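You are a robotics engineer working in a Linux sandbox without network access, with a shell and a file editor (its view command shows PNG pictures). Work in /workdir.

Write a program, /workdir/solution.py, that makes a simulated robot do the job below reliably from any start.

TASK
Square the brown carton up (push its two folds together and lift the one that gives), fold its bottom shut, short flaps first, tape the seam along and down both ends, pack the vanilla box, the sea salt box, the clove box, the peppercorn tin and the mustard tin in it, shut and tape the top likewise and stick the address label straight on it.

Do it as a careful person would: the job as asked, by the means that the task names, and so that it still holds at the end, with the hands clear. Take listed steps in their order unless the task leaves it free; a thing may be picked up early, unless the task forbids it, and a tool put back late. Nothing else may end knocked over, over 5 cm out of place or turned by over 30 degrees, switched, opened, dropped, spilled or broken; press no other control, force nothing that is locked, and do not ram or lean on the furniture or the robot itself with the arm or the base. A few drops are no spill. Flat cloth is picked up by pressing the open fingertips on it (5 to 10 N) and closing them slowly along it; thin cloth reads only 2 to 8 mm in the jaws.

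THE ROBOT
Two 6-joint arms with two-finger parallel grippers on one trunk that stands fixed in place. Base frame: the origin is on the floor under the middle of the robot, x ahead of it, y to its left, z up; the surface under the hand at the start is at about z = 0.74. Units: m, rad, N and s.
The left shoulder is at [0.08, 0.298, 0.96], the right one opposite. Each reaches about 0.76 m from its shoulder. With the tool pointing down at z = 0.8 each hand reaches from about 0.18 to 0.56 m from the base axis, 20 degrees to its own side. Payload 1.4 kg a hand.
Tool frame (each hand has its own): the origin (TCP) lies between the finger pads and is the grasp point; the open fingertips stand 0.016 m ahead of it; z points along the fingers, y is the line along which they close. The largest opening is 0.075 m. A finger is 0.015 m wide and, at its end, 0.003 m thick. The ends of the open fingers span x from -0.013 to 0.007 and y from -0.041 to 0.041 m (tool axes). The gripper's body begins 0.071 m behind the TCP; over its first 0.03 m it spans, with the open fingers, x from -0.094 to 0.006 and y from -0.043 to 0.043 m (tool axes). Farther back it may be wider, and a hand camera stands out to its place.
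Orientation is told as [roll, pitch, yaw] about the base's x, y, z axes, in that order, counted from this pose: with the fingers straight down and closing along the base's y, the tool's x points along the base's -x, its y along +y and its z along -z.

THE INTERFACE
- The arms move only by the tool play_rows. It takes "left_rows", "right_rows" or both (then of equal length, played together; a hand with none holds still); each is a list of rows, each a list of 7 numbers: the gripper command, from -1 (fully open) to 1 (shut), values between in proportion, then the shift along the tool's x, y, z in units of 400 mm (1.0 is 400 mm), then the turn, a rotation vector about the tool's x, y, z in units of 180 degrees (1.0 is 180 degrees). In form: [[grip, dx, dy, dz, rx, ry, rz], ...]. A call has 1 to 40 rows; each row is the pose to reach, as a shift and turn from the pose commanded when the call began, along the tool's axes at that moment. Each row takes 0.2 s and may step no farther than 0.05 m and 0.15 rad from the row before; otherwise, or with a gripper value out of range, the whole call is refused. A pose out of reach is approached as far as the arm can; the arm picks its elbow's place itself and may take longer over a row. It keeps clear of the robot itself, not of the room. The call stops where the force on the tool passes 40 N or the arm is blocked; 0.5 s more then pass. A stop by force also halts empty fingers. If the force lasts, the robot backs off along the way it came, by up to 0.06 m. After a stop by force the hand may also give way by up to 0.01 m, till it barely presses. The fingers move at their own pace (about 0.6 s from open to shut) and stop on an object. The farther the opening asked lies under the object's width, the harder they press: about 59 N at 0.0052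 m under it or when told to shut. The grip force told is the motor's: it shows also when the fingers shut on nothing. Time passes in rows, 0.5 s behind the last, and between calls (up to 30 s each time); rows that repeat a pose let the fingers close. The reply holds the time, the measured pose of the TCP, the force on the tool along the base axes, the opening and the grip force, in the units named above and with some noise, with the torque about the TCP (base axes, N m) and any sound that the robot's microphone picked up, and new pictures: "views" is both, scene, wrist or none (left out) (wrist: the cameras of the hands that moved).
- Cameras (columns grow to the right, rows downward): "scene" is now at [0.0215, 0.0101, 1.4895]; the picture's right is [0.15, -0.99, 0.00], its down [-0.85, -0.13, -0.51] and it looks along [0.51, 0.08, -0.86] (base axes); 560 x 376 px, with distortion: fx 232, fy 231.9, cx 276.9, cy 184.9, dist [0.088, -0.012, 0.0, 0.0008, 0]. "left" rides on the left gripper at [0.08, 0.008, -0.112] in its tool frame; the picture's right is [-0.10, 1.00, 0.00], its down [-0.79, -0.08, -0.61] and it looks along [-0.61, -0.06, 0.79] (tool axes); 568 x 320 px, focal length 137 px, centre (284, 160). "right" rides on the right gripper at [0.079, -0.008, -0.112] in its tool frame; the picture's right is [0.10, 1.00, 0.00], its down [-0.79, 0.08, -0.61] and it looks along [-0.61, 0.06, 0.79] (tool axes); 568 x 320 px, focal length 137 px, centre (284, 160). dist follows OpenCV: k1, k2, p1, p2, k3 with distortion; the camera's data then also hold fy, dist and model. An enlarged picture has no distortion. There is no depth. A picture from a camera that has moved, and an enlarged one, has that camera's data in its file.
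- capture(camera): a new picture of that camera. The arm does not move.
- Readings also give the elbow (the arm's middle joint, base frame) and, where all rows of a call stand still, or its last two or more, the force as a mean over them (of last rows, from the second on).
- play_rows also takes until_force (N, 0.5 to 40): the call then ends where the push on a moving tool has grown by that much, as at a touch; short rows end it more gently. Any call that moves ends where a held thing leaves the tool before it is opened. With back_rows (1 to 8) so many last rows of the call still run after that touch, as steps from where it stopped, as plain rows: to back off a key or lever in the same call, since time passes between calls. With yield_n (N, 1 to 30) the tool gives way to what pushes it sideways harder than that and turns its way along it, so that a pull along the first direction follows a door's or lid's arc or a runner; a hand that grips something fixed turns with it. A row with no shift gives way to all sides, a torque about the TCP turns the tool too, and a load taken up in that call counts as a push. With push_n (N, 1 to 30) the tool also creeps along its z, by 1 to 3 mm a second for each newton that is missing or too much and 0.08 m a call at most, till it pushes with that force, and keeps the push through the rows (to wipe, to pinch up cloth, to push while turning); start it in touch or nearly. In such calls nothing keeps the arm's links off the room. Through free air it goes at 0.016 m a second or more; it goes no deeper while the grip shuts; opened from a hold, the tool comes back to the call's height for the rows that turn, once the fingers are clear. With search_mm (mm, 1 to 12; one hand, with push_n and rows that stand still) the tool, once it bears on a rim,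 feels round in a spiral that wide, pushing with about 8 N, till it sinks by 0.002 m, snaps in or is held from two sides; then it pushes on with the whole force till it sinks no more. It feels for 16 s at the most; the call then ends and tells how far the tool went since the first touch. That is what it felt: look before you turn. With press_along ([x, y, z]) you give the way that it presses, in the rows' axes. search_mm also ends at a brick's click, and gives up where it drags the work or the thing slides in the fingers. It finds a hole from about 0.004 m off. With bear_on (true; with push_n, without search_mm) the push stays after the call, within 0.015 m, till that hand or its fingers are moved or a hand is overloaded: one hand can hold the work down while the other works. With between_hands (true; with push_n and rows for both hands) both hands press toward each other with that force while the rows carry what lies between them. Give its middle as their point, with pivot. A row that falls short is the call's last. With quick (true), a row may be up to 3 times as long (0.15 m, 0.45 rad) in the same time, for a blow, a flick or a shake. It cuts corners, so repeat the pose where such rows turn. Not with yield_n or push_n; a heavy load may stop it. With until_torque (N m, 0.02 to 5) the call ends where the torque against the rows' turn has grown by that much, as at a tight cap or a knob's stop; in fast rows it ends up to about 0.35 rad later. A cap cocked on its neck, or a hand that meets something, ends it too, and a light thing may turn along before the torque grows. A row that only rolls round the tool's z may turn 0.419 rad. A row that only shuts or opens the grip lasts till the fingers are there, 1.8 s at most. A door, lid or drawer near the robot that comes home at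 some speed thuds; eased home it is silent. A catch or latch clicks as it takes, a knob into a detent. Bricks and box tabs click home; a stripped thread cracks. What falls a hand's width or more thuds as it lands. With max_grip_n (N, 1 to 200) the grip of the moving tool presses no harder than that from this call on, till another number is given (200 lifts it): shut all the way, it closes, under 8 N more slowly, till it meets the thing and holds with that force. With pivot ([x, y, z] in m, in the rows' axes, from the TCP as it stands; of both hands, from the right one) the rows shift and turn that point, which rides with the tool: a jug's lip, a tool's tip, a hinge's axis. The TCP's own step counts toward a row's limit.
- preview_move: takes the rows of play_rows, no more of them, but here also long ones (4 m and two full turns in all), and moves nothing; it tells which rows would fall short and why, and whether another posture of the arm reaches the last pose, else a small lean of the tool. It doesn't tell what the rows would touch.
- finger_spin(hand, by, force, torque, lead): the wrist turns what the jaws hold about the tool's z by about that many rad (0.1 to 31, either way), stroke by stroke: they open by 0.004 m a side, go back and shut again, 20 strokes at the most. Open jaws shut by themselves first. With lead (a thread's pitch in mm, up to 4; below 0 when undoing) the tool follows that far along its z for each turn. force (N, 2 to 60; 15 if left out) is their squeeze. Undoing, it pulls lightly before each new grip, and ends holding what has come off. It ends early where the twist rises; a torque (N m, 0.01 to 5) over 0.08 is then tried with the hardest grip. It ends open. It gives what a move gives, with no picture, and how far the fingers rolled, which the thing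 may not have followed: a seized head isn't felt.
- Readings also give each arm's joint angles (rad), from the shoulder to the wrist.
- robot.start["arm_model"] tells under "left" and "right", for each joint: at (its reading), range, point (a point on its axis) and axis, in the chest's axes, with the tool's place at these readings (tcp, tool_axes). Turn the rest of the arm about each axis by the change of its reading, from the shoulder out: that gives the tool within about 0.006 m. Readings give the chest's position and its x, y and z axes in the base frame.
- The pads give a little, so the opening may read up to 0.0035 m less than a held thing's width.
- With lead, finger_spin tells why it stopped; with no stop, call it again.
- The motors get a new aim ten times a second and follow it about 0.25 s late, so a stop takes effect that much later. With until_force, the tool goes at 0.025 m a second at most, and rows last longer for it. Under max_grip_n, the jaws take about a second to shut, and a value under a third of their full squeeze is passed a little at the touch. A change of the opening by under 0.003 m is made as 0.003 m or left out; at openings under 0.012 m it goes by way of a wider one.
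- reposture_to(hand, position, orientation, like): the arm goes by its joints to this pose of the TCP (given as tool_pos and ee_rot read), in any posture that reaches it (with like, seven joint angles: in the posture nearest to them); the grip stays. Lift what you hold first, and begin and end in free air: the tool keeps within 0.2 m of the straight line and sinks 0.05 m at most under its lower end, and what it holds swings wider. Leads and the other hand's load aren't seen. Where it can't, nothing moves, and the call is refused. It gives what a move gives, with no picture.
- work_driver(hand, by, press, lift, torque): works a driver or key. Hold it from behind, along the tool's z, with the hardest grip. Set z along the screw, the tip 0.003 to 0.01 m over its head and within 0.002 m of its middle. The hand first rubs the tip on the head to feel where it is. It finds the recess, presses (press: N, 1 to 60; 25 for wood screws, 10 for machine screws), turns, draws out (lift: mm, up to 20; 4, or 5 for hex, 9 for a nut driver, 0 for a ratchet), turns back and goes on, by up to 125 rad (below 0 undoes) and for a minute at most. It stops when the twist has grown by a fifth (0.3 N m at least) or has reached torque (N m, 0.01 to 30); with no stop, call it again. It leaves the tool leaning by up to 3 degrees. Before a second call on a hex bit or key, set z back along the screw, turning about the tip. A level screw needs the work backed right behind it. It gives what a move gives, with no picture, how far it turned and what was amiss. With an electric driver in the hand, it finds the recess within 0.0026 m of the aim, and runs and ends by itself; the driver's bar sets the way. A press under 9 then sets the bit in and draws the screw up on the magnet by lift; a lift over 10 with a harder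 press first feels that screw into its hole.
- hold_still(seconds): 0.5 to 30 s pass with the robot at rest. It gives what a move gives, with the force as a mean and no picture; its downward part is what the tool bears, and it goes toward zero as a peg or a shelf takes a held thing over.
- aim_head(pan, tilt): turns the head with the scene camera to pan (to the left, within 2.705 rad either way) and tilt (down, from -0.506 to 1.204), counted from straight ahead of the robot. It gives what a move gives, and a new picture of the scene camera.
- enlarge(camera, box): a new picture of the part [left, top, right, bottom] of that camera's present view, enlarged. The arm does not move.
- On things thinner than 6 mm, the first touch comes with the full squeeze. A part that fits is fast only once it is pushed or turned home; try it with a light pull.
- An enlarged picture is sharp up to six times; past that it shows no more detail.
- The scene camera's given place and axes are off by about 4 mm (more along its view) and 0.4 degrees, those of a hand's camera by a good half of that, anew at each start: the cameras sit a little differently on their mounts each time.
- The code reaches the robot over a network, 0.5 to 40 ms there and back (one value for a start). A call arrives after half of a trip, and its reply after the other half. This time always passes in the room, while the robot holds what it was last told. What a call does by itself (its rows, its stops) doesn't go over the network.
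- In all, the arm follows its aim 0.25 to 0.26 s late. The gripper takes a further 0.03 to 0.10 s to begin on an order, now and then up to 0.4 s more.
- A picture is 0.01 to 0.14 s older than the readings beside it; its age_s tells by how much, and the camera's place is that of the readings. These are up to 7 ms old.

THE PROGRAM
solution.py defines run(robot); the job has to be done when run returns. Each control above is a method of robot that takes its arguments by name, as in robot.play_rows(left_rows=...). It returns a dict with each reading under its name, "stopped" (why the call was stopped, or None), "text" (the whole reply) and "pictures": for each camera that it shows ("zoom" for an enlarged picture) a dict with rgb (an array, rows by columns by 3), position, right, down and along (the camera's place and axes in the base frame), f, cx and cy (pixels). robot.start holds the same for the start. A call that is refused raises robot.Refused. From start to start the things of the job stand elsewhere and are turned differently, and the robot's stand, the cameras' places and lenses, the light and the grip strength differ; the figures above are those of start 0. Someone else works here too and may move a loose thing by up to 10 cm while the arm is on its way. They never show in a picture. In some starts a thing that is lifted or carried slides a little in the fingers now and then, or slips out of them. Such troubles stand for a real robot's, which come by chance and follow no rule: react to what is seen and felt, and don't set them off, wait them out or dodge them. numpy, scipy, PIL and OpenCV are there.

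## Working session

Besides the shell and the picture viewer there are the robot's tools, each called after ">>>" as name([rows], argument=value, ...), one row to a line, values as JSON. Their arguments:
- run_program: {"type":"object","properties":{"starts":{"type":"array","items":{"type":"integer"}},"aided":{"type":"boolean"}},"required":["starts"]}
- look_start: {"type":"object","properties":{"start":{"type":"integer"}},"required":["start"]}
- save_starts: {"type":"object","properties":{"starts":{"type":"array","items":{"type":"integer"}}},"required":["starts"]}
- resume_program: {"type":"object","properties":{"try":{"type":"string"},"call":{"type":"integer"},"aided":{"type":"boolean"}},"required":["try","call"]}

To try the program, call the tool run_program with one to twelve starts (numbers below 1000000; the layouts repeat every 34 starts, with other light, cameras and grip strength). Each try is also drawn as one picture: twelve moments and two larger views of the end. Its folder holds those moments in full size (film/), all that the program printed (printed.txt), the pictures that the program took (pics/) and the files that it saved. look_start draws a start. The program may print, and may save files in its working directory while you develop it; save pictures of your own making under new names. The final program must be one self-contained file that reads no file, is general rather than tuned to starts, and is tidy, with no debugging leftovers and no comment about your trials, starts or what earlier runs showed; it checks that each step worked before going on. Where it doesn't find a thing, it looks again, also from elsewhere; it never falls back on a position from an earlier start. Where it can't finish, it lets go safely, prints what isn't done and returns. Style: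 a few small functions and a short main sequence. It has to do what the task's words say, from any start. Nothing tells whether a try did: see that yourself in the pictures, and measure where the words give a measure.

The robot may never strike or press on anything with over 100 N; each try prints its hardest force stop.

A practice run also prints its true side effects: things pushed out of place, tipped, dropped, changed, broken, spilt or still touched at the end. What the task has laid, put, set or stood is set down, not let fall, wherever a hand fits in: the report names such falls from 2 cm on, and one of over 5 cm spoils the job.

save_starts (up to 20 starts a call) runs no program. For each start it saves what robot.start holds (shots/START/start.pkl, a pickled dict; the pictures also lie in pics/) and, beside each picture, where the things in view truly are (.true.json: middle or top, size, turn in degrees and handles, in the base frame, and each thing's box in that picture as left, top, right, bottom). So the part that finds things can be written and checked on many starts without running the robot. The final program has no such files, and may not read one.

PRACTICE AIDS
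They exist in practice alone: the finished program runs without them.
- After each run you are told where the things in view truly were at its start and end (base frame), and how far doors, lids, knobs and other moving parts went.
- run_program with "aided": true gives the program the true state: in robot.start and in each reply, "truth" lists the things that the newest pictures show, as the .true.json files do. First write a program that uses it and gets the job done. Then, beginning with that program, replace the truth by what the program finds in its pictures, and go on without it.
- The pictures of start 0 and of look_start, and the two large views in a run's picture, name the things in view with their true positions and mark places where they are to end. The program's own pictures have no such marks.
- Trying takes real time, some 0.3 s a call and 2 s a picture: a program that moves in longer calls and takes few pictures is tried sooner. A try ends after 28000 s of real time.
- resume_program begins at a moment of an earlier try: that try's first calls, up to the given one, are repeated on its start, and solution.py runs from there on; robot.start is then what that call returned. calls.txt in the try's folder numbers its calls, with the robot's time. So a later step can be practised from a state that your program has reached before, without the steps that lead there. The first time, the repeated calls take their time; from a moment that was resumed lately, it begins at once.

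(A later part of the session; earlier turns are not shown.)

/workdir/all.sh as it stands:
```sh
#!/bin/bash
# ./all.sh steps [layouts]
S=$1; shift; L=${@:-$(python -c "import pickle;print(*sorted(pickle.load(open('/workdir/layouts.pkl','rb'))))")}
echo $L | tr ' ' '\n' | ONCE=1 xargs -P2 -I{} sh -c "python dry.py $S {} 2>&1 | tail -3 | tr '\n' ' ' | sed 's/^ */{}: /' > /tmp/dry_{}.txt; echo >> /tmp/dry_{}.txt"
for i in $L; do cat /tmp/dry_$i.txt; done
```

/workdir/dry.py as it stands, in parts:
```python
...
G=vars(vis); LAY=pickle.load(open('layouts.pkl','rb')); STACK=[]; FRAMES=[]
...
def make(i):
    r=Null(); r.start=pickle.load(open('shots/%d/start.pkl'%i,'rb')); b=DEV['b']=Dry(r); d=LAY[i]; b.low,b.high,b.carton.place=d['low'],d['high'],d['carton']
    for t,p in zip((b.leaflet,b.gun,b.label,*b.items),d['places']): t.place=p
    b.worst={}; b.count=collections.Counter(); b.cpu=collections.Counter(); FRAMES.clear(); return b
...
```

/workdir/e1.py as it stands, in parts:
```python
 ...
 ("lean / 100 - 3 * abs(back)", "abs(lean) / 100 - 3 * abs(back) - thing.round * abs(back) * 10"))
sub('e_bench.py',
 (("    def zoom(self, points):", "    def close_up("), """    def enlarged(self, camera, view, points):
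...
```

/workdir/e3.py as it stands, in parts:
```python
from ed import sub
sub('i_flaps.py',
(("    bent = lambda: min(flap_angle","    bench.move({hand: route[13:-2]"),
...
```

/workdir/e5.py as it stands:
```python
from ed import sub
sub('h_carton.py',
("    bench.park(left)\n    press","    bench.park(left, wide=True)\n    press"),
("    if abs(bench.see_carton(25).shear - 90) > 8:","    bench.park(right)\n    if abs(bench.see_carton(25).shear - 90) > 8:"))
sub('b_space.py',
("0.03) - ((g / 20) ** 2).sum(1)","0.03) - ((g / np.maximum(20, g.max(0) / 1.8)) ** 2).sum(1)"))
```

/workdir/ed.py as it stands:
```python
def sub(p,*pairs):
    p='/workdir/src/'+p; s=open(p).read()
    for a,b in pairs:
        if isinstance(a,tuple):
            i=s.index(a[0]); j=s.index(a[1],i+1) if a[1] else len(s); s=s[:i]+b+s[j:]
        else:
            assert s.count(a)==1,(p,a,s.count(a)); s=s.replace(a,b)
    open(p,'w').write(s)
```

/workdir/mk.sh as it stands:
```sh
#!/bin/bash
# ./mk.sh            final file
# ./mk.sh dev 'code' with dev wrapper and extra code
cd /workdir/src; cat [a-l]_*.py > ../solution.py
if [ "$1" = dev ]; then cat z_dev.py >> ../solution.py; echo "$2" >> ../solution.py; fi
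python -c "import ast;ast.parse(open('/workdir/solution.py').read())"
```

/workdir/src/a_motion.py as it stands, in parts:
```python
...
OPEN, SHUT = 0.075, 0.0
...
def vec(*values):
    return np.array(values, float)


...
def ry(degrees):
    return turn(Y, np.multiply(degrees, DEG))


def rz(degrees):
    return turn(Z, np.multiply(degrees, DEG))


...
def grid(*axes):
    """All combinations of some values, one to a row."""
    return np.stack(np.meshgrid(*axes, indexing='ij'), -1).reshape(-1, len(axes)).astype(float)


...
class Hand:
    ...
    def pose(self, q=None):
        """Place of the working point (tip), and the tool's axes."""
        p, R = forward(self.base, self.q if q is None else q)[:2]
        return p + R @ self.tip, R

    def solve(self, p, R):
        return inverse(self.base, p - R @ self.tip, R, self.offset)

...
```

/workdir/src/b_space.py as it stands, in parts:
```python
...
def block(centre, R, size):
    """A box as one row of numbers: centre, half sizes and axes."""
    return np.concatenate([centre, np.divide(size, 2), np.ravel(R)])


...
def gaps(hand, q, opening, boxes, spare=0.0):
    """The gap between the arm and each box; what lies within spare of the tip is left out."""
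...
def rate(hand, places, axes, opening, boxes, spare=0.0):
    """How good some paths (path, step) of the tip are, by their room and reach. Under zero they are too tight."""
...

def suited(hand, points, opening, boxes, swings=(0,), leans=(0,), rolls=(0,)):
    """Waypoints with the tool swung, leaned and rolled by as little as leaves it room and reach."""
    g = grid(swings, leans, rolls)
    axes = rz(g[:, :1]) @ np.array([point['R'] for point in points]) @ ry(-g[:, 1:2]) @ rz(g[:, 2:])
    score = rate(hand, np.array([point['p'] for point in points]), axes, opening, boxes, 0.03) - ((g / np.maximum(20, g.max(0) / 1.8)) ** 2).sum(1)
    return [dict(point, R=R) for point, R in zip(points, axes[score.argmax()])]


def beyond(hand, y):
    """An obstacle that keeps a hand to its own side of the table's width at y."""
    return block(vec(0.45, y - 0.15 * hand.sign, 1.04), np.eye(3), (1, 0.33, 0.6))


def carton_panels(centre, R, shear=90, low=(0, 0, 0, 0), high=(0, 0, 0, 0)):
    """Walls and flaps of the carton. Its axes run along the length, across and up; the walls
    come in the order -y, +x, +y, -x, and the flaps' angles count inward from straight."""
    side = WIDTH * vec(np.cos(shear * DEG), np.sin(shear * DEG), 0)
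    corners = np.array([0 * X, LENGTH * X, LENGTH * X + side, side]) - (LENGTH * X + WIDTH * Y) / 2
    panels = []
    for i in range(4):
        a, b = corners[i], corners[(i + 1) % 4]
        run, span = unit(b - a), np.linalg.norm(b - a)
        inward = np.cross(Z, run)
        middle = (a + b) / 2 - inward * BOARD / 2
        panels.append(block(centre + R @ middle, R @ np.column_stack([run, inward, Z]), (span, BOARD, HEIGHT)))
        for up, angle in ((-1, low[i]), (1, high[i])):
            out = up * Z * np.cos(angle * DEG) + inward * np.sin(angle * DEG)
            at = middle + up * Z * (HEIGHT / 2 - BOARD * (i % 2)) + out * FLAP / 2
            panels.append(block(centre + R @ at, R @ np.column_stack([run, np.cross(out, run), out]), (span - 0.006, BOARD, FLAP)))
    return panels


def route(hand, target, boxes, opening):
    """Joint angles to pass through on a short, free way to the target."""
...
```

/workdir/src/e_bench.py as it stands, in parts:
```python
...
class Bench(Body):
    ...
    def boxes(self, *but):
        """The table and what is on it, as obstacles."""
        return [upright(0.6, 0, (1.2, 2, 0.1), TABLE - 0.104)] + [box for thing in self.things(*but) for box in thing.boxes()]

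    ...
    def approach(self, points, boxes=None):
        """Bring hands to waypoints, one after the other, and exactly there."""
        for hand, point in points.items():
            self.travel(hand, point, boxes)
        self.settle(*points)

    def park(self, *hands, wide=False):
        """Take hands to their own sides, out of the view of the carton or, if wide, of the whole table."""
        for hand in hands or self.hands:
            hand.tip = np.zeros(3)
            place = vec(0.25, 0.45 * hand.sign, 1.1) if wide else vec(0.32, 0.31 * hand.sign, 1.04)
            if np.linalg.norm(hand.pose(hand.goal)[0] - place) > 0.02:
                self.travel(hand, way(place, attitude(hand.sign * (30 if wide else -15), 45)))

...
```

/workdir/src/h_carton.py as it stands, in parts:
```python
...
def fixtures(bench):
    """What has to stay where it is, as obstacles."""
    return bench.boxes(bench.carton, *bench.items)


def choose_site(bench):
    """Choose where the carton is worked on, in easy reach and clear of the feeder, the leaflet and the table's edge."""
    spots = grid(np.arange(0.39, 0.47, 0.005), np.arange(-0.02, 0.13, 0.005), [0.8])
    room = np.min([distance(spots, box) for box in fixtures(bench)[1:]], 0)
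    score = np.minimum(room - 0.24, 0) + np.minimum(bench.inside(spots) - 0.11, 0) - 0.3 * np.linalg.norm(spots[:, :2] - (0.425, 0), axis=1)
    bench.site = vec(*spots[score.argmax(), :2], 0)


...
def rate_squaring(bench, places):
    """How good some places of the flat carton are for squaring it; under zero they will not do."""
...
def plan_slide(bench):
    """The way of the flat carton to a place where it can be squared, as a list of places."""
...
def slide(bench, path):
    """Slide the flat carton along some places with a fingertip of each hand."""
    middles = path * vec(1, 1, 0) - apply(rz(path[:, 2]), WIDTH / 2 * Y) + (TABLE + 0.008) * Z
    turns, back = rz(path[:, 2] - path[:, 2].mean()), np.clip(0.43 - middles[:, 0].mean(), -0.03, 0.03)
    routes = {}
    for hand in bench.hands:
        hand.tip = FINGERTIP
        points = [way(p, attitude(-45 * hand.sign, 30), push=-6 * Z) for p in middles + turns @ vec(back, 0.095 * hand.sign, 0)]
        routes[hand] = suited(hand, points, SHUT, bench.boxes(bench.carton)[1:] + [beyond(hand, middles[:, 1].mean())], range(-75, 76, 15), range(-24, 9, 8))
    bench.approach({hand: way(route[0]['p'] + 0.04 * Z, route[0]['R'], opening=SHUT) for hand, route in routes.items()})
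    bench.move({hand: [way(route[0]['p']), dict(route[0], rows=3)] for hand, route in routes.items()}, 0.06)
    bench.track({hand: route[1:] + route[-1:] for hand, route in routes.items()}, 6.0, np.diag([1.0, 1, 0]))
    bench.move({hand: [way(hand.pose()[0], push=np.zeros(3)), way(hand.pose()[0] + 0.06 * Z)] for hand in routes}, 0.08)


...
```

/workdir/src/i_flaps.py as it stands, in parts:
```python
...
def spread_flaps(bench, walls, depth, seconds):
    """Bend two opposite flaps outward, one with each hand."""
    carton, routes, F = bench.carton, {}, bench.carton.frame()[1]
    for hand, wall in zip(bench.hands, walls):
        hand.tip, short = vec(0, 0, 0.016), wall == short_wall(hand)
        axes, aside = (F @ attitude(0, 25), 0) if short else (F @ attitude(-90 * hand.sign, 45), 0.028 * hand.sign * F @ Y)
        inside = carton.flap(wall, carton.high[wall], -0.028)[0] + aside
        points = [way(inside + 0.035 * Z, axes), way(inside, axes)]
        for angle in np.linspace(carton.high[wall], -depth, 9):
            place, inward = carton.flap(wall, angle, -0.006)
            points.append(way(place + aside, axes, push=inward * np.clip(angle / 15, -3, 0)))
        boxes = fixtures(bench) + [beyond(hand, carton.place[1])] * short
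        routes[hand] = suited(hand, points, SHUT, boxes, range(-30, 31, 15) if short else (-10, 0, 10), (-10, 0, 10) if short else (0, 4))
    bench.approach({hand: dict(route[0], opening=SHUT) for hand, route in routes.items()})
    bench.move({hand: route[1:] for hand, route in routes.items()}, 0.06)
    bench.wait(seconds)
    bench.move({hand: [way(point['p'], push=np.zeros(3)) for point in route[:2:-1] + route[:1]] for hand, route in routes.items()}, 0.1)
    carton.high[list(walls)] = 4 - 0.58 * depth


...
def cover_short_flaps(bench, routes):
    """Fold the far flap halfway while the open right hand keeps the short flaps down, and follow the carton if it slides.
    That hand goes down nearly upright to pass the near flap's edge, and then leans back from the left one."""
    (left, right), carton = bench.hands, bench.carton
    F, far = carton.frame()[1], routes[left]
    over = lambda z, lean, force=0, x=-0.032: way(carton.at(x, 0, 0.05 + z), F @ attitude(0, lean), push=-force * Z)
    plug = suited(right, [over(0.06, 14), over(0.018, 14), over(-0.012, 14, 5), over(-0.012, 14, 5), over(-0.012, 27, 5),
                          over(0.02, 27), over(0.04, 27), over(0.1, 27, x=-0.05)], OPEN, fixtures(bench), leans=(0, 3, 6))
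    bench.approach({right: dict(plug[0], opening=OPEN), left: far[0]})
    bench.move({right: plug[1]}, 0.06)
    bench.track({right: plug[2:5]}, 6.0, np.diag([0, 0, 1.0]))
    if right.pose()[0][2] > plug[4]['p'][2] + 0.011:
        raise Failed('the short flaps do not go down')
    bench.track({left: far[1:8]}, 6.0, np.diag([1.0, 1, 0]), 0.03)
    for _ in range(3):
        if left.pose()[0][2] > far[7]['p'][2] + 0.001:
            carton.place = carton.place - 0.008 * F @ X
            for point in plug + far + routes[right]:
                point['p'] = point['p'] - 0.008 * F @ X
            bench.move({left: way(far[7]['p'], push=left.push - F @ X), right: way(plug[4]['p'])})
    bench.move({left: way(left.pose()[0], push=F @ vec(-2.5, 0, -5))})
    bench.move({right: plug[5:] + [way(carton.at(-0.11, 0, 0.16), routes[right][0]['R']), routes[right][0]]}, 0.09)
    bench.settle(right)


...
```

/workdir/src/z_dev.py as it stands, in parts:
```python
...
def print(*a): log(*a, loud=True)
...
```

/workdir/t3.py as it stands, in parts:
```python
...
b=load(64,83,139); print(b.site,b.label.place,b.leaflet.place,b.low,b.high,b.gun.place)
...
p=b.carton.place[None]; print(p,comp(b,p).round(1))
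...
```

```bash
cd /workdir && cat > e6.py <<'EOF'
from ed import sub
sub('e_bench.py',
("        for hand in hands or self.hands:\n            hand.tip","        for hand in sorted(hands or self.hands, key=lambda hand: hand.sign * hand.pose()[0][1] > -0.1):\n            hand.tip"))
EOF
python e6.py; cat > q3.py <<'EOF'
import dry
from dry import *
i=int(sys.argv[1]); b=dry.make(i); b.site=None; choose_site(b); p=plan_slide(b); print(b.carton.place,p[-1], rate_squaring(b,p[[0,-1]]))
for t in b.items: t.place=None
def su(hand, points, opening, boxes, swings=(0,), leans=(0,), rolls=(0,)):
    g = grid(swings, leans, rolls)
    axes = rz(g[:, :1]) @ np.array([point['R'] for point in points]) @ ry(-g[:, 1:2]) @ rz(g[:, 2:])
    P=np.array([point['p'] for point in points]); q,m=hand.solve(P,axes); print(hand.side,P[[0,-1]])
    if hand.sign<0:
      for k in range(len(g)):
        if m[k].min()>-.03: print(g[k],'%.2f'%m[k].min(),gaps(hand,q[k],opening,boxes,.03).min(0)[[-3,-2,-1]])
    return suited(hand,points,opening,boxes,swings,leans,rolls)
dry.G['suited']=su
slide(b,p[::3])
EOF
python q3.py 10
```

```text
[ 0.44   0.122 -6.   ] [ 0.38  0.24 10.  ] [-5.242  0.435]
left [[0.462 0.139 0.748]
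 [0.397 0.263 0.748]]
right [[ 0.436 -0.049  0.748]
 [ 0.424  0.075  0.748]]
[-75. -24.   0.] 0.11 [ 0.062  0.043 -0.038]
[-75. -16.   0.] 0.32 [ 0.07   0.054 -0.05 ]
[-75.  -8.   0.] 0.44 [ 0.08   0.064 -0.064]
[-75.   0.   0.] 0.51 [ 0.088  0.07  -0.078]
[-75.   8.   0.] 0.55 [ 0.094  0.074 -0.092]
[-60. -24.   0.] -0.01 [ 0.077  0.056 -0.043]
[-60. -16.   0.] 0.39 [ 0.081  0.062 -0.05 ]
[-60.  -8.   0.] 0.59 [ 0.084  0.063 -0.058]
[-60.   0.   0.] 0.74 [ 0.084  0.063 -0.065]
[-60.   8.   0.] 0.86 [ 0.084  0.063 -0.072]
[-45. -16.   0.] 0.44 [ 0.079  0.059 -0.051]
[-45.  -8.   0.] 0.71 [ 0.076  0.056 -0.051]
[-45.   0.   0.] 0.91 [ 0.074  0.053 -0.05 ]
[-45.   8.   0.] 1.03 [ 0.071  0.049 -0.051]
[-30. -16.   0.] 0.47 [ 0.067  0.057 -0.051]
[-30.  -8.   0.] 0.78 [ 0.061  0.051 -0.044]
[-30.   0.   0.] 1.02 [ 0.059  0.045 -0.036]
[-30.   8.   0.] 1.00 [ 0.06   0.038 -0.029]
[-15. -16.   0.] 0.49 [ 0.045  0.035 -0.053]
[-15.  -8.   0.] 0.83 [ 0.032  0.028 -0.044]
[-15.   0.   0.] 1.08 [ 0.025  0.028 -0.035]
[-15.   8.   0.] 0.97 [ 0.027  0.031 -0.026]
[  0. -16.   0.] 0.49 [ 0.032  0.022 -0.06 ]
[ 0. -8.  0.] 0.84 [ 0.013  0.008 -0.048]
[0. 0. 0.] 1.10 [-0.005  0.001 -0.036]
[0. 8. 0.] 0.98 [-0.003  0.006 -0.023]
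[ 15. -16.   0.] 0.49 [ 0.025  0.021 -0.063]
[15. -8.  0.] 0.83 [ 0.006  0.005 -0.049]
[15.  0.  0.] 1.08 [-0.012 -0.012 -0.033]
[15.  8.  0.] 1.04 [-0.005 -0.027 -0.018]
[ 30. -16.   0.] 0.47 [ 0.023  0.021 -0.062]
[30. -8.  0.] 0.79 [ 0.005  0.005 -0.045]
[30.  0.  0.] 1.03 [-0.012 -0.012 -0.028]
[30.  8.  0.] 1.06 [-0.005 -0.031 -0.011]
[ 45. -16.   0.] 0.44 [ 0.024  0.021 -0.055]
[45. -8.  0.] 0.72 [ 0.005  0.005 -0.039]
[45.  0.  0.] 0.92 [-0.012 -0.012 -0.021]
[45.  8.  0.] 0.94 [-0.005 -0.031 -0.003]
[ 60. -16.   0.] 0.40 [ 0.029  0.021 -0.062]
[60. -8.  0.] 0.61 [ 0.011  0.005 -0.045]
[60.  0.  0.] 0.74 [-0.001 -0.012 -0.028]
[60.  8.  0.] 0.70 [ 0.005 -0.028 -0.011]
[ 75. -24.   0.] 0.10 [ 0.059  0.043 -0.078]
[ 75. -16.   0.] 0.33 [ 0.045  0.025 -0.063]
[75. -8.  0.] 0.46 [ 0.035  0.008 -0.049]
[75.  0.  0.] 0.44 [ 0.031 -0.002 -0.033]
[75.  8.  0.] 0.36 [ 0.035  0.001 -0.018]
```

```bash
cd /workdir && grep -n "suited(\|beyond(" src/*.py | cut -c1-260; cat > e7.py <<'EOF'
from ed import sub
sub('b_space.py',
(("def suited(","def carton_panels("),
'''def suited(hand, points, opening, boxes, swings, leans, middle=None):
    """Waypoints with the tool swung and leaned by as little as leaves it room and reach and, if it can, keeps it to its own side of a middle y."""
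    g = grid(swings, leans)
    axes = rz(g[:, :1]) @ np.array([point['R'] for point in points]) @ ry(-g[:, 1:])
    rated = lambda boxes: rate(hand, np.array([point['p'] for point in points]), axes, opening, boxes, 0.03)
    score = rated(boxes)
    if middle is not None:
        score = np.minimum(score - 2, 0) + rated(boxes + [block(vec(0.45, middle - 0.15 * hand.sign, 1.04), np.eye(3), (1, 0.33, 0.6))])
    return [dict(point, R=R) for point, R in zip(points, axes[(score - ((g / 20) ** 2).sum(1)).argmax()])]


'''))
sub('h_carton.py',("bench.boxes(bench.carton)[1:] + [beyond(hand, middles[:, 1].mean())], range(-75, 76, 15), range(-24, 9, 8))","bench.boxes(bench.carton)[1:], range(-75, 76, 15), range(-24, 9, 8), middles[:, 1].mean())"))
sub('i_flaps.py',
(("        boxes = fixtures(bench) + [beyond","    bench.approach({hand: dict(route[0], opening=SHUT)"),
'''        freedom = (range(-30, 31, 15), (-10, 0, 10), carton.place[1]) if short else ((-10, 0, 10), (0, 4))
        routes[hand] = suited(hand, points, SHUT, fixtures(bench), *freedom)
'''),
("fixtures(bench), leans=(0, 3, 6))","fixtures(bench), [0], (0, 3, 6))"))
EOF
python e7.py; time JAM=1 ./all.sh 9 10 25 27 3 | cut -c150-420
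```

```text
src/b_space.py:77:def suited(hand, points, opening, boxes, swings=(0,), leans=(0,), rolls=(0,)):
src/b_space.py:85:def beyond(hand, y):
src/h_carton.py:88:        routes[hand] = suited(hand, points, SHUT, bench.boxes(bench.carton)[1:] + [beyond(hand, middles[:, 1].mean())], range(-75, 76, 15), range(-24, 9, 8))
src/h_carton.py:232:        routes[hand] = suited(hand, points, OPEN * lining, bench.boxes(carton), [0] if lining else range(-20, 21, 10), range(-18, 13, 6))
src/i_flaps.py:29:        boxes = fixtures(bench) + [beyond(hand, carton.place[1])] * short
src/i_flaps.py:30:        routes[hand] = suited(hand, points, SHUT, boxes, range(-30, 31, 15) if short else (-10, 0, 10), (-10, 0, 10) if short else (0, 4))
src/i_flaps.py:54:    return suited(hand, points, 0.03, fixtures(bench), (-10, 0, 10), (0, 5))
src/i_flaps.py:108:    return suited(hand, points, opening, fixtures(bench), range(-12, 13, 6) if wall == FAR else [0], range(-10, 11, 5))
src/i_flaps.py:132:    plug = suited(right, [over(0.06, 14), over(0.018, 14), over(-0.012, 14, 5), over(-0.012, 14, 5), over(-0.012, 27, 5),
src/j_tape.py:125:    above, down = suited(hand, [way(carton.at(x, y, z), axes) for z in (0.12 if x == 0 else 0.08, 0.056)], opening, fixtures(bench), (-10, 0, 10), (-5, 0, 5, 10)[:4 if x else 2])
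t_flaps:162', 'fold_short_flaps:74'] 10 ok t1131 cpu116 site [0.435 0.095] [ 0.485  0.05  62.   ] [ 0.46 -0.4  50.  ] shift6 slide1 spin7 | lay:l:carto-6 lift_to_site:r:addre*-4 lift_to_site:r:addre-7 fold_short_flaps:l:carto*-2 take_label:r:addre-5 
t_flaps:162', 'fold_short_flaps:74'] 25 ok t1080 cpu80 site [0.425 0.   ] [ 0.49  0.   65.  ] [ 0.48 -0.54 40.  ] shift3 slide1 spin7 | lay:l:carto-7 cover_short_flaps:b:arms-2 take_label:r:addre-5 
t_flaps:162', 'fold_short_flaps:74'] 27 ok t1109 cpu93 site [0.39 0.  ] [ 0.455  0.    65.   ] [ 0.38 -0.58 40.  ] shift4 slide1 spin7 | lay:l:carto-7 cover_short_flaps:b:arms-9 take_label:r:addre-5 
_flaps:162', 'fold_short_flaps:74'] 3 ok t1126 cpu91 site [0.42 0.  ] [ 0.485  0.    62.   ] [ 0.46 -0.5  40.  ] shift5 slide1 spin7 | lay:l:carto-7 cover_short_flaps:b:arms-11 take_label:r:addre-5 
real	3m28.649s
user	6m13.738s
sys	0m5.053s
```

```bash
cd /workdir && cp -r src old/src_066 && ./mk.sh dev 'INSPECT=True; JAM=3'
```

```text
(no output)
```

>>> run_program(starts=[82,83,84,88,94,95,78,93,105,70,75,96], aided=true)

```text
start 82: the program ran to its end; ended at 1424 s after 602 calls; force stops 0; side effects: none; picture: runs/066_start82/film.png
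truly, at the start (base frame, m): vanilla box middle [0.56, 0.338, 0.753], turned -176.0 degrees; brown carton inside top [0.469, -0.086, 0.818], turned -112.0 degrees; sea salt box middle [0.665, 0.082, 0.76], turned -106.0 degrees; clove box middle [0.439, 0.135, 0.758], turned 160.0 degrees; peppercorn tin middle [0.697, 0.177, 0.76], turned -156.0 degrees; mustard tin middle [0.541, 0.097, 0.76], turned 50.0 degrees; address label middle [0.6, -0.414, 0.815], turned -77.0 degrees; red tape gun middle [0.544, -0.563, 0.769], turned 6.0 degrees; brown carton right wall middle [0.443, -0.27, 0.744], turned to 2.0 degrees (shut 90.0, open 0.0); brown carton right bottom flap middle [0.364, -0.238, 0.744], turned to -0.0 degrees (shut 90.0, open 0.0); brown carton left bottom flap middle [0.443, -0.043, 0.748], turned to 0.0 degrees (shut 90.0, open 0.0); label feeder middle [0.625, -0.408, 0.777], turned -77.0 degrees; brown carton back wall middle [0.454, -0.242, 0.751], turned to 178.0 degrees (shut 90.0, open 0.0); brown carton front bottom flap middle [0.428, -0.069, 0.742], turned to 0.0 degrees (shut 90.0, open 0.0); brown carton back bottom flap middle [0.372, -0.208, 0.751], turned to 0.0 degrees (shut 90.0, open 0.0); brown carton back top flap middle [0.537, -0.275, 0.751], turned to 0.0 degrees (shut 90.0, open 0.0)
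truly, at the end (base frame, m): brown carton middle [0.514, 0.067, 0.792], turned -10.0 degrees; vanilla box middle [0.473, 0.044, 0.76], turned 172.0 degrees; brown carton inside top [0.501, -0.008, 0.748], turned -10.0 degrees; sea salt box middle [0.439, -0.019, 0.767], turned -10.0 degrees; clove box middle [0.575, 0.018, 0.765], turned 168.0 degrees; peppercorn tin middle [0.567, -0.053, 0.767], turned -174.0 degrees; mustard tin middle [0.506, -0.024, 0.763], turned -55.0 degrees; address label middle [0.512, -0.035, 0.845], turned -99.0 degrees; brown carton back wall middle [0.494, -0.085, 0.792], turned to 92.4 degrees (shut 90.0, open 0.0); brown carton back top flap middle [0.5, -0.047, 0.843], turned to 90.1 degrees (shut 90.0, open 0.0); brown carton left top flap middle [0.436, 0.004, 0.839], turned to 89.8 degrees (shut 90.0, open 0.0); label feeder middle [0.625, -0.408, 0.777], turned -77.0 degrees; brown carton front top flap middle [0.507, 0.03, 0.843], turned to 90.1 degrees (shut 90.0, open 0.0); brown carton left wall middle [0.398, 0.009, 0.792], turned to 87.6 degrees (shut 90.0, open 0.0); red tape gun middle [0.536, -0.562, 0.769], turned 6.0 degrees; brown carton right top flap middle [0.571, -0.022, 0.839], turned to 89.8 degrees (shut 90.0, open 0.0)
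truly, parts that move: brown carton right wall turns from 90 (shut) to 0 (open) degrees: 2 at the start, 2 to 92.5 on the way, 87.6 at the end; brown carton right bottom flap turns from 90 (shut) to 0 (open) degrees: -0 at the start, -0 to 153 on the way, 89.7 at the end; brown carton left bottom flap turns from 90 (shut) to 0 (open) degrees: 0 at the start, 0 to 152.7 on the way, 89.7 at the end; brown carton back wall turns from 90 (shut) to 0 (open) degrees: 178 at the start, 45 to 178 on the way, 92.4 at the end; brown carton front bottom flap turns from 90 (shut) to 0 (open) degrees: 0 at the start, -1.5 to 90.4 on the way, 90 at the end; brown carton back bottom flap turns from 90 (shut) to 0 (open) degrees: 0 at the start, -1.5 to 90.4 on the way, 90 at the end; brown carton back top flap turns from 90 (shut) to 0 (open) degrees: 0 at the start, -10.2 to 90.3 on the way, 90.1 at the end; brown carton left wall turns from 90 (shut) to 0 (open) degrees: 2 at the start, 2 to 135 on the way, 87.6 at the end
#62 158s Trying again: the hand did not get the sea salt box
#107 245s Trying again: the folds did not give
#382 957s Trying again: the mustard tin is not where it was
#406 1007s FORCED JAM
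#422 1045s Trying again: the short flaps caught on the long ones
#602 1424s END cpu 125 TRUE[ 0.501 -0.008  0.792] y80.3 up+z tilt0 sh92.4 bot ?,?,?,? top 90,90,90,90

start 83: the program ran to its end; ended at 1328 s after 552 calls; force stops 0; side effects: none; picture: runs/066_start83/film.png
truly, at the start (base frame, m): brown carton middle [0.42, -0.004, 0.742], turned -84.0 degrees; vanilla box middle [0.392, 0.191, 0.753], turned 44.0 degrees; brown carton inside top [0.375, -0.008, 0.818], turned -84.0 degrees; sea salt box middle [0.543, 0.288, 0.76], turned -161.0 degrees; clove box middle [0.527, 0.163, 0.758], turned -50.0 degrees; peppercorn tin middle [0.552, 0.409, 0.76], turned -101.0 degrees; mustard tin middle [0.412, 0.427, 0.76], turned 118.0 degrees; address label middle [0.542, -0.308, 0.815], turned -83.0 degrees; red tape gun middle [0.486, -0.491, 0.769], turned 13.0 degrees; brown carton back bottom flap middle [0.346, -0.162, 0.751], turned to 0.0 degrees (shut 90.0, open 0.0); label feeder middle [0.568, -0.305, 0.777], turned -83.0 degrees; brown carton back wall middle [0.434, -0.153, 0.751], turned to 178.0 degrees (shut 90.0, open 0.0); brown carton back top flap middle [0.523, -0.145, 0.751], turned to 0.0 degrees (shut 90.0, open 0.0)
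truly, at the end (base frame, m): brown carton middle [0.467, 0.065, 0.792], turned -10.0 degrees; vanilla box middle [0.426, 0.039, 0.76], turned -10.0 degrees; brown carton inside top [0.454, -0.011, 0.748], turned -10.0 degrees; sea salt box middle [0.391, -0.032, 0.767], turned 170.0 degrees; clove box middle [0.533, 0.013, 0.765], turned -11.0 degrees; peppercorn tin middle [0.52, -0.057, 0.767], turned -99.0 degrees; mustard tin middle [0.462, -0.029, 0.765], turned -166.0 degrees; address label middle [0.471, -0.043, 0.845], turned -100.0 degrees; brown carton back top flap middle [0.454, -0.05, 0.843], turned to 90.0 degrees (shut 90.0, open 0.0); label feeder middle [0.568, -0.305, 0.777], turned -83.0 degrees; brown carton back wall middle [0.447, -0.087, 0.792], turned to 92.4 degrees (shut 90.0, open 0.0); red tape gun middle [0.483, -0.496, 0.769], turned 13.0 degrees; brown carton left top flap middle [0.39, 0.002, 0.839], turned to 89.7 degrees (shut 90.0, open 0.0); brown carton front top flap middle [0.461, 0.027, 0.843], turned to 90.0 degrees (shut 90.0, open 0.0); brown carton right top flap middle [0.525, -0.024, 0.839], turned to 89.7 degrees (shut 90.0, open 0.0); brown carton left wall middle [0.352, 0.007, 0.792], turned to 87.6 degrees (shut 90.0, open 0.0)
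truly, parts that move: brown carton back bottom flap turns from 90 (shut) to 0 (open) degrees: 0 at the start, -1.5 to 90.4 on the way, 90 at the end; brown carton back wall turns from 90 (shut) to 0 (open) degrees: 178 at the start, 45 to 178 on the way, 92.4 at the end; brown carton back top flap turns from 90 (shut) to 0 (open) degrees: 0 at the start, -3.2 to 90.3 on the way, 90 at the end; brown carton left bottom flap turns from 90 (shut) to 0 (open) degrees: 0 at the start, 0 to 153.2 on the way, 89.7 at the end; brown carton left wall turns from 90 (shut) to 0 (open) degrees: 2 at the start, 2 to 135 on the way, 87.6 at the end; brown carton front bottom flap turns from 90 (shut) to 0 (open) degrees: 0 at the start, -1.5 to 90.4 on the way, 90 at the end; brown carton left top flap turns from 90 (shut) to 0 (open) degrees: 0 at the start, -53 to 130.9 on the way, 89.7 at the end; brown carton front top flap turns from 90 (shut) to 0 (open) degrees: 0 at the start, -0.3 to 90.3 on the way, 90 at the end
#337 867s Trying again: the hand did not get the peppercorn tin
#552 1328s END cpu 128 TRUE[ 0.454 -0.011  0.792] y80.2 up+z tilt0 sh92.4 bot ?,?,?,? top 90,90,90,90

start 84: the program ran to its end; ended at 1336 s after 555 calls; force stops 0; side effects: none; picture: runs/066_start84/film.png
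truly, at the start (base frame, m): vanilla box middle [0.259, 0.308, 0.753], turned 102.0 degrees; brown carton inside top [0.349, 0.034, 0.818], turned -105.0 degrees; sea salt box middle [0.425, 0.243, 0.76], turned 173.0 degrees; clove box middle [0.512, 0.261, 0.758], turned 156.0 degrees; peppercorn tin middle [0.195, 0.095, 0.76], turned 121.0 degrees; mustard tin middle [0.425, 0.357, 0.76], turned 74.0 degrees; address label middle [0.609, -0.268, 0.815], turned -82.0 degrees; red tape gun middle [0.367, -0.408, 0.769], turned 11.0 degrees; brown carton left bottom flap middle [0.318, 0.074, 0.748], turned to 0.0 degrees (shut 90.0, open 0.0); brown carton front bottom flap middle [0.306, 0.045, 0.742], turned to 0.0 degrees (shut 90.0, open 0.0); brown carton left wall middle [0.4, 0.051, 0.748], turned to 2.0 degrees (shut 90.0, open 0.0); brown carton right wall middle [0.345, -0.152, 0.744], turned to 2.0 degrees (shut 90.0, open 0.0); brown carton left top flap middle [0.482, 0.029, 0.748], turned to 0.0 degrees (shut 90.0, open 0.0); brown carton right bottom flap middle [0.263, -0.129, 0.744], turned to -0.0 degrees (shut 90.0, open 0.0); brown carton back wall middle [0.353, -0.122, 0.751], turned to 178.0 degrees (shut 90.0, open 0.0); brown carton back top flap middle [0.439, -0.146, 0.751], turned to 0.0 degrees (shut 90.0, open 0.0)
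truly, at the end (base frame, m): brown carton middle [0.508, 0.07, 0.792], turned -9.0 degrees; vanilla box middle [0.468, 0.042, 0.76], turned -6.0 degrees; brown carton inside top [0.497, -0.006, 0.748], turned -9.0 degrees; sea salt box middle [0.442, -0.02, 0.767], turned 173.0 degrees; clove box middle [0.574, 0.021, 0.765], turned 168.0 degrees; peppercorn tin middle [0.562, -0.048, 0.767], turned -161.0 degrees; mustard tin middle [0.504, -0.022, 0.765], turned 63.0 degrees; address label middle [0.509, -0.036, 0.845], turned -99.0 degrees; red tape gun middle [0.367, -0.408, 0.769], turned 11.0 degrees; brown carton left top flap middle [0.431, 0.005, 0.839], turned to 89.8 degrees (shut 90.0, open 0.0); brown carton back top flap middle [0.495, -0.045, 0.843], turned to 90.1 degrees (shut 90.0, open 0.0); brown carton front top flap middle [0.503, 0.032, 0.843], turned to 90.0 degrees (shut 90.0, open 0.0); brown carton back wall middle [0.49, -0.082, 0.792], turned to 91.7 degrees (shut 90.0, open 0.0); brown carton left wall middle [0.393, 0.01, 0.792], turned to 88.3 degrees (shut 90.0, open 0.0); label feeder middle [0.634, -0.265, 0.777], turned -82.0 degrees; brown carton right top flap middle [0.567, -0.017, 0.839], turned to 89.8 degrees (shut 90.0, open 0.0)
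truly, parts that move: brown carton left bottom flap turns from 90 (shut) to 0 (open) degrees: 0 at the start, 0 to 152.5 on the way, 89.7 at the end; brown carton front bottom flap turns from 90 (shut) to 0 (open) degrees: 0 at the start, 0 to 90.4 on the way, 90 at the end; brown carton left wall turns from 90 (shut) to 0 (open) degrees: 2 at the start, 2 to 135 on the way, 88.3 at the end; brown carton right wall turns from 90 (shut) to 0 (open) degrees: 2 at the start, 2 to 92.5 on the way, 88.3 at the end; brown carton left top flap turns from 90 (shut) to 0 (open) degrees: 0 at the start, -51.9 to 132 on the way, 89.8 at the end; brown carton right bottom flap turns from 90 (shut) to 0 (open) degrees: -0 at the start, -0 to 153.8 on the way, 89.7 at the end; brown carton back wall turns from 90 (shut) to 0 (open) degrees: 178 at the start, 45 to 178 on the way, 91.7 at the end; brown carton back top flap turns from 90 (shut) to 0 (open) degrees: 0 at the start, -5.2 to 90.3 on the way, 90.1 at the end
#555 1336s END cpu 119 TRUE[ 0.497 -0.006  0.792] y81.5 up+z tilt0 sh91.7 bot ?,?,?,? top 90,90,90,90

start 88: the program ran to its end; ended at 1353 s after 561 calls; force stops 0; side effects: none; picture: runs/066_start88/film.png
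truly, at the start (base frame, m): brown carton middle [0.415, 0.102, 0.742], turned -73.0 degrees; vanilla box middle [0.424, 0.378, 0.753], turned -109.0 degrees; brown carton inside top [0.372, 0.089, 0.818], turned -73.0 degrees; sea salt box middle [0.563, 0.197, 0.76], turned -26.0 degrees; clove box middle [0.516, 0.343, 0.758], turned 58.0 degrees; peppercorn tin middle [0.692, 0.374, 0.76], turned 6.0 degrees; mustard tin middle [0.334, 0.405, 0.76], turned 78.0 degrees; address label middle [0.645, -0.306, 0.815], turned -102.0 degrees; brown carton back bottom flap middle [0.372, -0.067, 0.751], turned to 0.0 degrees (shut 90.0, open 0.0); brown carton front bottom flap middle [0.33, 0.076, 0.742], turned to 0.0 degrees (shut 90.0, open 0.0); brown carton left bottom flap middle [0.325, 0.106, 0.748], turned to 0.0 degrees (shut 90.0, open 0.0); brown carton back wall middle [0.458, -0.042, 0.751], turned to 178.0 degrees (shut 90.0, open 0.0); brown carton left wall middle [0.406, 0.131, 0.748], turned to 2.0 degrees (shut 90.0, open 0.0); brown carton left top flap middle [0.488, 0.155, 0.748], turned to 0.0 degrees (shut 90.0, open 0.0); brown carton front top flap middle [0.5, 0.127, 0.742], turned to 0.0 degrees (shut 90.0, open 0.0); brown carton back top flap middle [0.543, -0.017, 0.751], turned to 0.0 degrees (shut 90.0, open 0.0)
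truly, at the end (base frame, m): brown carton middle [0.515, 0.07, 0.792], turned -9.0 degrees; vanilla box middle [0.477, 0.039, 0.76], turned -8.0 degrees; brown carton inside top [0.503, -0.006, 0.748], turned -9.0 degrees; sea salt box middle [0.446, -0.018, 0.767], turned -10.0 degrees; clove box middle [0.578, 0.016, 0.765], turned -8.0 degrees; peppercorn tin middle [0.574, -0.049, 0.767], turned 3.0 degrees; mustard tin middle [0.513, -0.023, 0.765], turned -62.0 degrees; address label middle [0.514, -0.038, 0.845], turned -99.0 degrees; brown carton left top flap middle [0.438, 0.006, 0.839], turned to 89.8 degrees (shut 90.0, open 0.0); brown carton front top flap middle [0.509, 0.032, 0.843], turned to 90.1 degrees (shut 90.0, open 0.0); brown carton left wall middle [0.4, 0.011, 0.792], turned to 88.0 degrees (shut 90.0, open 0.0); brown carton back top flap middle [0.502, -0.045, 0.843], turned to 90.1 degrees (shut 90.0, open 0.0); brown carton back wall middle [0.496, -0.083, 0.792], turned to 92.0 degrees (shut 90.0, open 0.0); red tape gun middle [0.544, -0.468, 0.769], turned 3.0 degrees; brown carton left bottom flap middle [0.438, 0.006, 0.745], turned to 89.7 degrees (shut 90.0, open 0.0); label feeder middle [0.67, -0.311, 0.777], turned -102.0 degrees
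truly, parts that move: brown carton back bottom flap turns from 90 (shut) to 0 (open) degrees: 0 at the start, 0 to 90.4 on the way, 90 at the end; brown carton front bottom flap turns from 90 (shut) to 0 (open) degrees: 0 at the start, 0 to 90.5 on the way, 90 at the end; brown carton left bottom flap turns from 90 (shut) to 0 (open) degrees: 0 at the start, 0 to 154.1 on the way, 89.7 at the end; brown carton back wall turns from 90 (shut) to 0 (open) degrees: 178 at the start, 45 to 178 on the way, 92 at the end; brown carton left wall turns from 90 (shut) to 0 (open) degrees: 2 at the start, 2 to 135 on the way, 88 at the end; brown carton left top flap turns from 90 (shut) to 0 (open) degrees: 0 at the start, -49.8 to 132 on the way, 89.8 at the end; brown carton front top flap turns from 90 (shut) to 0 (open) degrees: 0 at the start, -9.9 to 90.3 on the way, 90.1 at the end; brown carton back top flap turns from 90 (shut) to 0 (open) degrees: 0 at the start, -10.7 to 90.3 on the way, 90.1 at the end
#273 716s Trying again: the hand did not get the vanilla box
#360 920s FORCED JAM
#385 978s Trying again: the short flaps caught on the long ones
#561 1352s END cpu 118 TRUE[ 0.503 -0.006  0.792] y80.8 up+z tilt0 sh92.0 bot ?,90,?,? top 90,90,90,?

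start 94: the program ran to its end; ended at 1051 s after 425 calls; force stops 0; side effects: none; picture: runs/066_start94/film.png
truly, at the start (base frame, m): brown carton middle [0.421, -0.022, 0.742], turned -85.0 degrees; vanilla box middle [0.484, 0.158, 0.753], turned 152.0 degrees; brown carton inside top [0.376, -0.026, 0.818], turned -85.0 degrees; sea salt box middle [0.66, 0.173, 0.76], turned -110.0 degrees; clove box middle [0.588, 0.088, 0.758], turned 96.0 degrees; peppercorn tin middle [0.452, 0.322, 0.76], turned -171.0 degrees; mustard tin middle [0.635, 0.317, 0.76], turned 163.0 degrees; address label middle [0.588, -0.35, 0.815], turned -94.0 degrees; brown carton back bottom flap middle [0.345, -0.179, 0.751], turned to 0.0 degrees (shut 90.0, open 0.0); brown carton front bottom flap middle [0.332, -0.03, 0.742], turned to 0.0 degrees (shut 90.0, open 0.0); brown carton left bottom flap middle [0.333, 0.0, 0.748], turned to 0.0 degrees (shut 90.0, open 0.0); brown carton back wall middle [0.433, -0.172, 0.751], turned to 178.0 degrees (shut 90.0, open 0.0); brown carton left wall middle [0.418, 0.008, 0.748], turned to 2.0 degrees (shut 90.0, open 0.0); brown carton back top flap middle [0.522, -0.164, 0.751], turned to 0.0 degrees (shut 90.0, open 0.0); brown carton front top flap middle [0.509, -0.015, 0.742], turned to 0.0 degrees (shut 90.0, open 0.0); brown carton left top flap middle [0.503, 0.015, 0.748], turned to 0.0 degrees (shut 90.0, open 0.0)
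truly, at the end (base frame, m): brown carton middle [0.484, 0.002, 0.792], turned -93.0 degrees; vanilla box middle [0.457, 0.036, 0.76], turned 87.0 degrees; sea salt box middle [0.387, 0.061, 0.767], turned -93.0 degrees; clove box middle [0.443, -0.07, 0.765], turned 87.0 degrees; mustard tin middle [0.635, 0.317, 0.76], turned 163.0 degrees; address label middle [0.588, -0.35, 0.815], turned -94.0 degrees; brown carton left top flap middle [0.413, 0.128, 0.873], turned to -28.5 degrees (shut 90.0, open 0.0); brown carton right top flap middle [0.402, -0.123, 0.872], turned to -29.4 degrees (shut 90.0, open 0.0); brown carton left wall middle [0.412, 0.109, 0.792], turned to 87.5 degrees (shut 90.0, open 0.0); brown carton right wall middle [0.402, -0.104, 0.792], turned to 87.5 degrees (shut 90.0, open 0.0); brown carton back top flap middle [0.331, 0.003, 0.881], turned to 0.7 degrees (shut 90.0, open 0.0); red tape gun middle [0.463, -0.501, 0.769], turned 40.0 degrees; brown carton front top flap middle [0.484, 0.002, 0.881], turned to 0.1 degrees (shut 90.0, open 0.0); brown carton left bottom flap middle [0.412, 0.071, 0.746], turned to 89.9 degrees (shut 90.0, open 0.0); brown carton right bottom flap middle [0.402, -0.066, 0.746], turned to 89.9 degrees (shut 90.0, open 0.0); brown carton back wall middle [0.33, 0.003, 0.792], turned to 92.5 degrees (shut 90.0, open 0.0)
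truly, parts that move: brown carton back bottom flap turns from 90 (shut) to 0 (open) degrees: 0 at the start, 0 to 90.4 on the way, 90 at the end; brown carton front bottom flap turns from 90 (shut) to 0 (open) degrees: 0 at the start, 0 to 90.4 on the way, 90.2 at the end; brown carton left bottom flap turns from 90 (shut) to 0 (open) degrees: 0 at the start, 0 to 153.4 on the way, 89.9 at the end; brown carton back wall turns from 90 (shut) to 0 (open) degrees: 178 at the start, 45 to 178 on the way, 92.5 at the end; brown carton left wall turns from 90 (shut) to 0 (open) degrees: 2 at the start, 2 to 135 on the way, 87.5 at the end; brown carton back top flap turns from 90 (shut) to 0 (open) degrees: 0 at the start, 0 to 2.5 on the way, 0.7 at the end; brown carton front top flap turns from 90 (shut) to 0 (open) degrees: 0 at the start, 0 to 7.4 on the way, 0.1 at the end; brown carton left top flap turns from 90 (shut) to 0 (open) degrees: 0 at the start, -51.7 to 0 on the way, -28.5 at the end
#54 142s Trying again: the hand did not get the vanilla box
#366 931s Trying again: the mustard tin is not where it was
#380 960s Trying again: the mustard tin is not where it was
#393 987s Trying again: the mustard tin is not where it was
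#407 1016s Trying again: the mustard tin is not where it was
#420 1044s Stopped: the mustard tin is not where it was. Not done: packing it, shutting its top, taping its top, putting the tape gun back, sticking the label on.
#425 1050s END cpu 147 TRUE[0.407 0.006 0.793] y-2.8 up+z tilt0 sh92.5 bot ?,90,?,? top 0,-28,1,-29

start 95: the program ran to its end; ended at 1326 s after 558 calls; force stops 0; side effects: none; picture: runs/066_start95/film.png
truly, at the start (base frame, m): brown carton middle [0.318, -0.104, 0.742], turned -92.0 degrees; vanilla box middle [0.571, 0.16, 0.753], turned -95.0 degrees; brown carton inside top [0.273, -0.103, 0.818], turned -92.0 degrees; sea salt box middle [0.25, 0.303, 0.76], turned 147.0 degrees; clove box middle [0.52, -0.112, 0.758], turned 155.0 degrees; peppercorn tin middle [0.496, 0.212, 0.76], turned 78.0 degrees; mustard tin middle [0.381, 0.202, 0.76], turned -4.0 degrees; address label middle [0.5, -0.425, 0.815], turned -90.0 degrees; red tape gun middle [0.394, -0.548, 0.769], turned 5.0 degrees; label feeder middle [0.526, -0.425, 0.777], turned -90.0 degrees; brown carton right wall middle [0.313, -0.284, 0.744], turned to 2.0 degrees (shut 90.0, open 0.0); brown carton right bottom flap middle [0.228, -0.282, 0.744], turned to -0.0 degrees (shut 90.0, open 0.0); brown carton back wall middle [0.313, -0.254, 0.751], turned to 178.0 degrees (shut 90.0, open 0.0); brown carton back top flap middle [0.402, -0.257, 0.751], turned to 0.0 degrees (shut 90.0, open 0.0); brown carton back bottom flap middle [0.225, -0.251, 0.751], turned to 0.0 degrees (shut 90.0, open 0.0)
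truly, at the end (base frame, m): brown carton middle [0.484, 0.071, 0.792], turned -10.0 degrees; vanilla box middle [0.445, 0.041, 0.76], turned -9.0 degrees; brown carton inside top [0.471, -0.005, 0.748], turned -10.0 degrees; sea salt box middle [0.414, -0.019, 0.767], turned 170.0 degrees; clove box middle [0.545, 0.019, 0.765], turned 171.0 degrees; peppercorn tin middle [0.533, -0.049, 0.767], turned -3.0 degrees; mustard tin middle [0.478, -0.02, 0.765], turned -74.0 degrees; address label middle [0.48, -0.033, 0.845], turned -100.0 degrees; label feeder middle [0.526, -0.425, 0.777], turned -90.0 degrees; red tape gun middle [0.386, -0.543, 0.769], turned 6.0 degrees; brown carton left top flap middle [0.406, 0.007, 0.839], turned to 89.8 degrees (shut 90.0, open 0.0); brown carton front top flap middle [0.478, 0.033, 0.843], turned to 90.1 degrees (shut 90.0, open 0.0); brown carton back top flap middle [0.469, -0.044, 0.843], turned to 90.1 degrees (shut 90.0, open 0.0); brown carton back wall middle [0.462, -0.082, 0.792], turned to 91.6 degrees (shut 90.0, open 0.0); brown carton left wall middle [0.368, 0.012, 0.792], turned to 88.4 degrees (shut 90.0, open 0.0); brown carton left bottom flap middle [0.406, 0.007, 0.745], turned to 89.7 degrees (shut 90.0, open 0.0)
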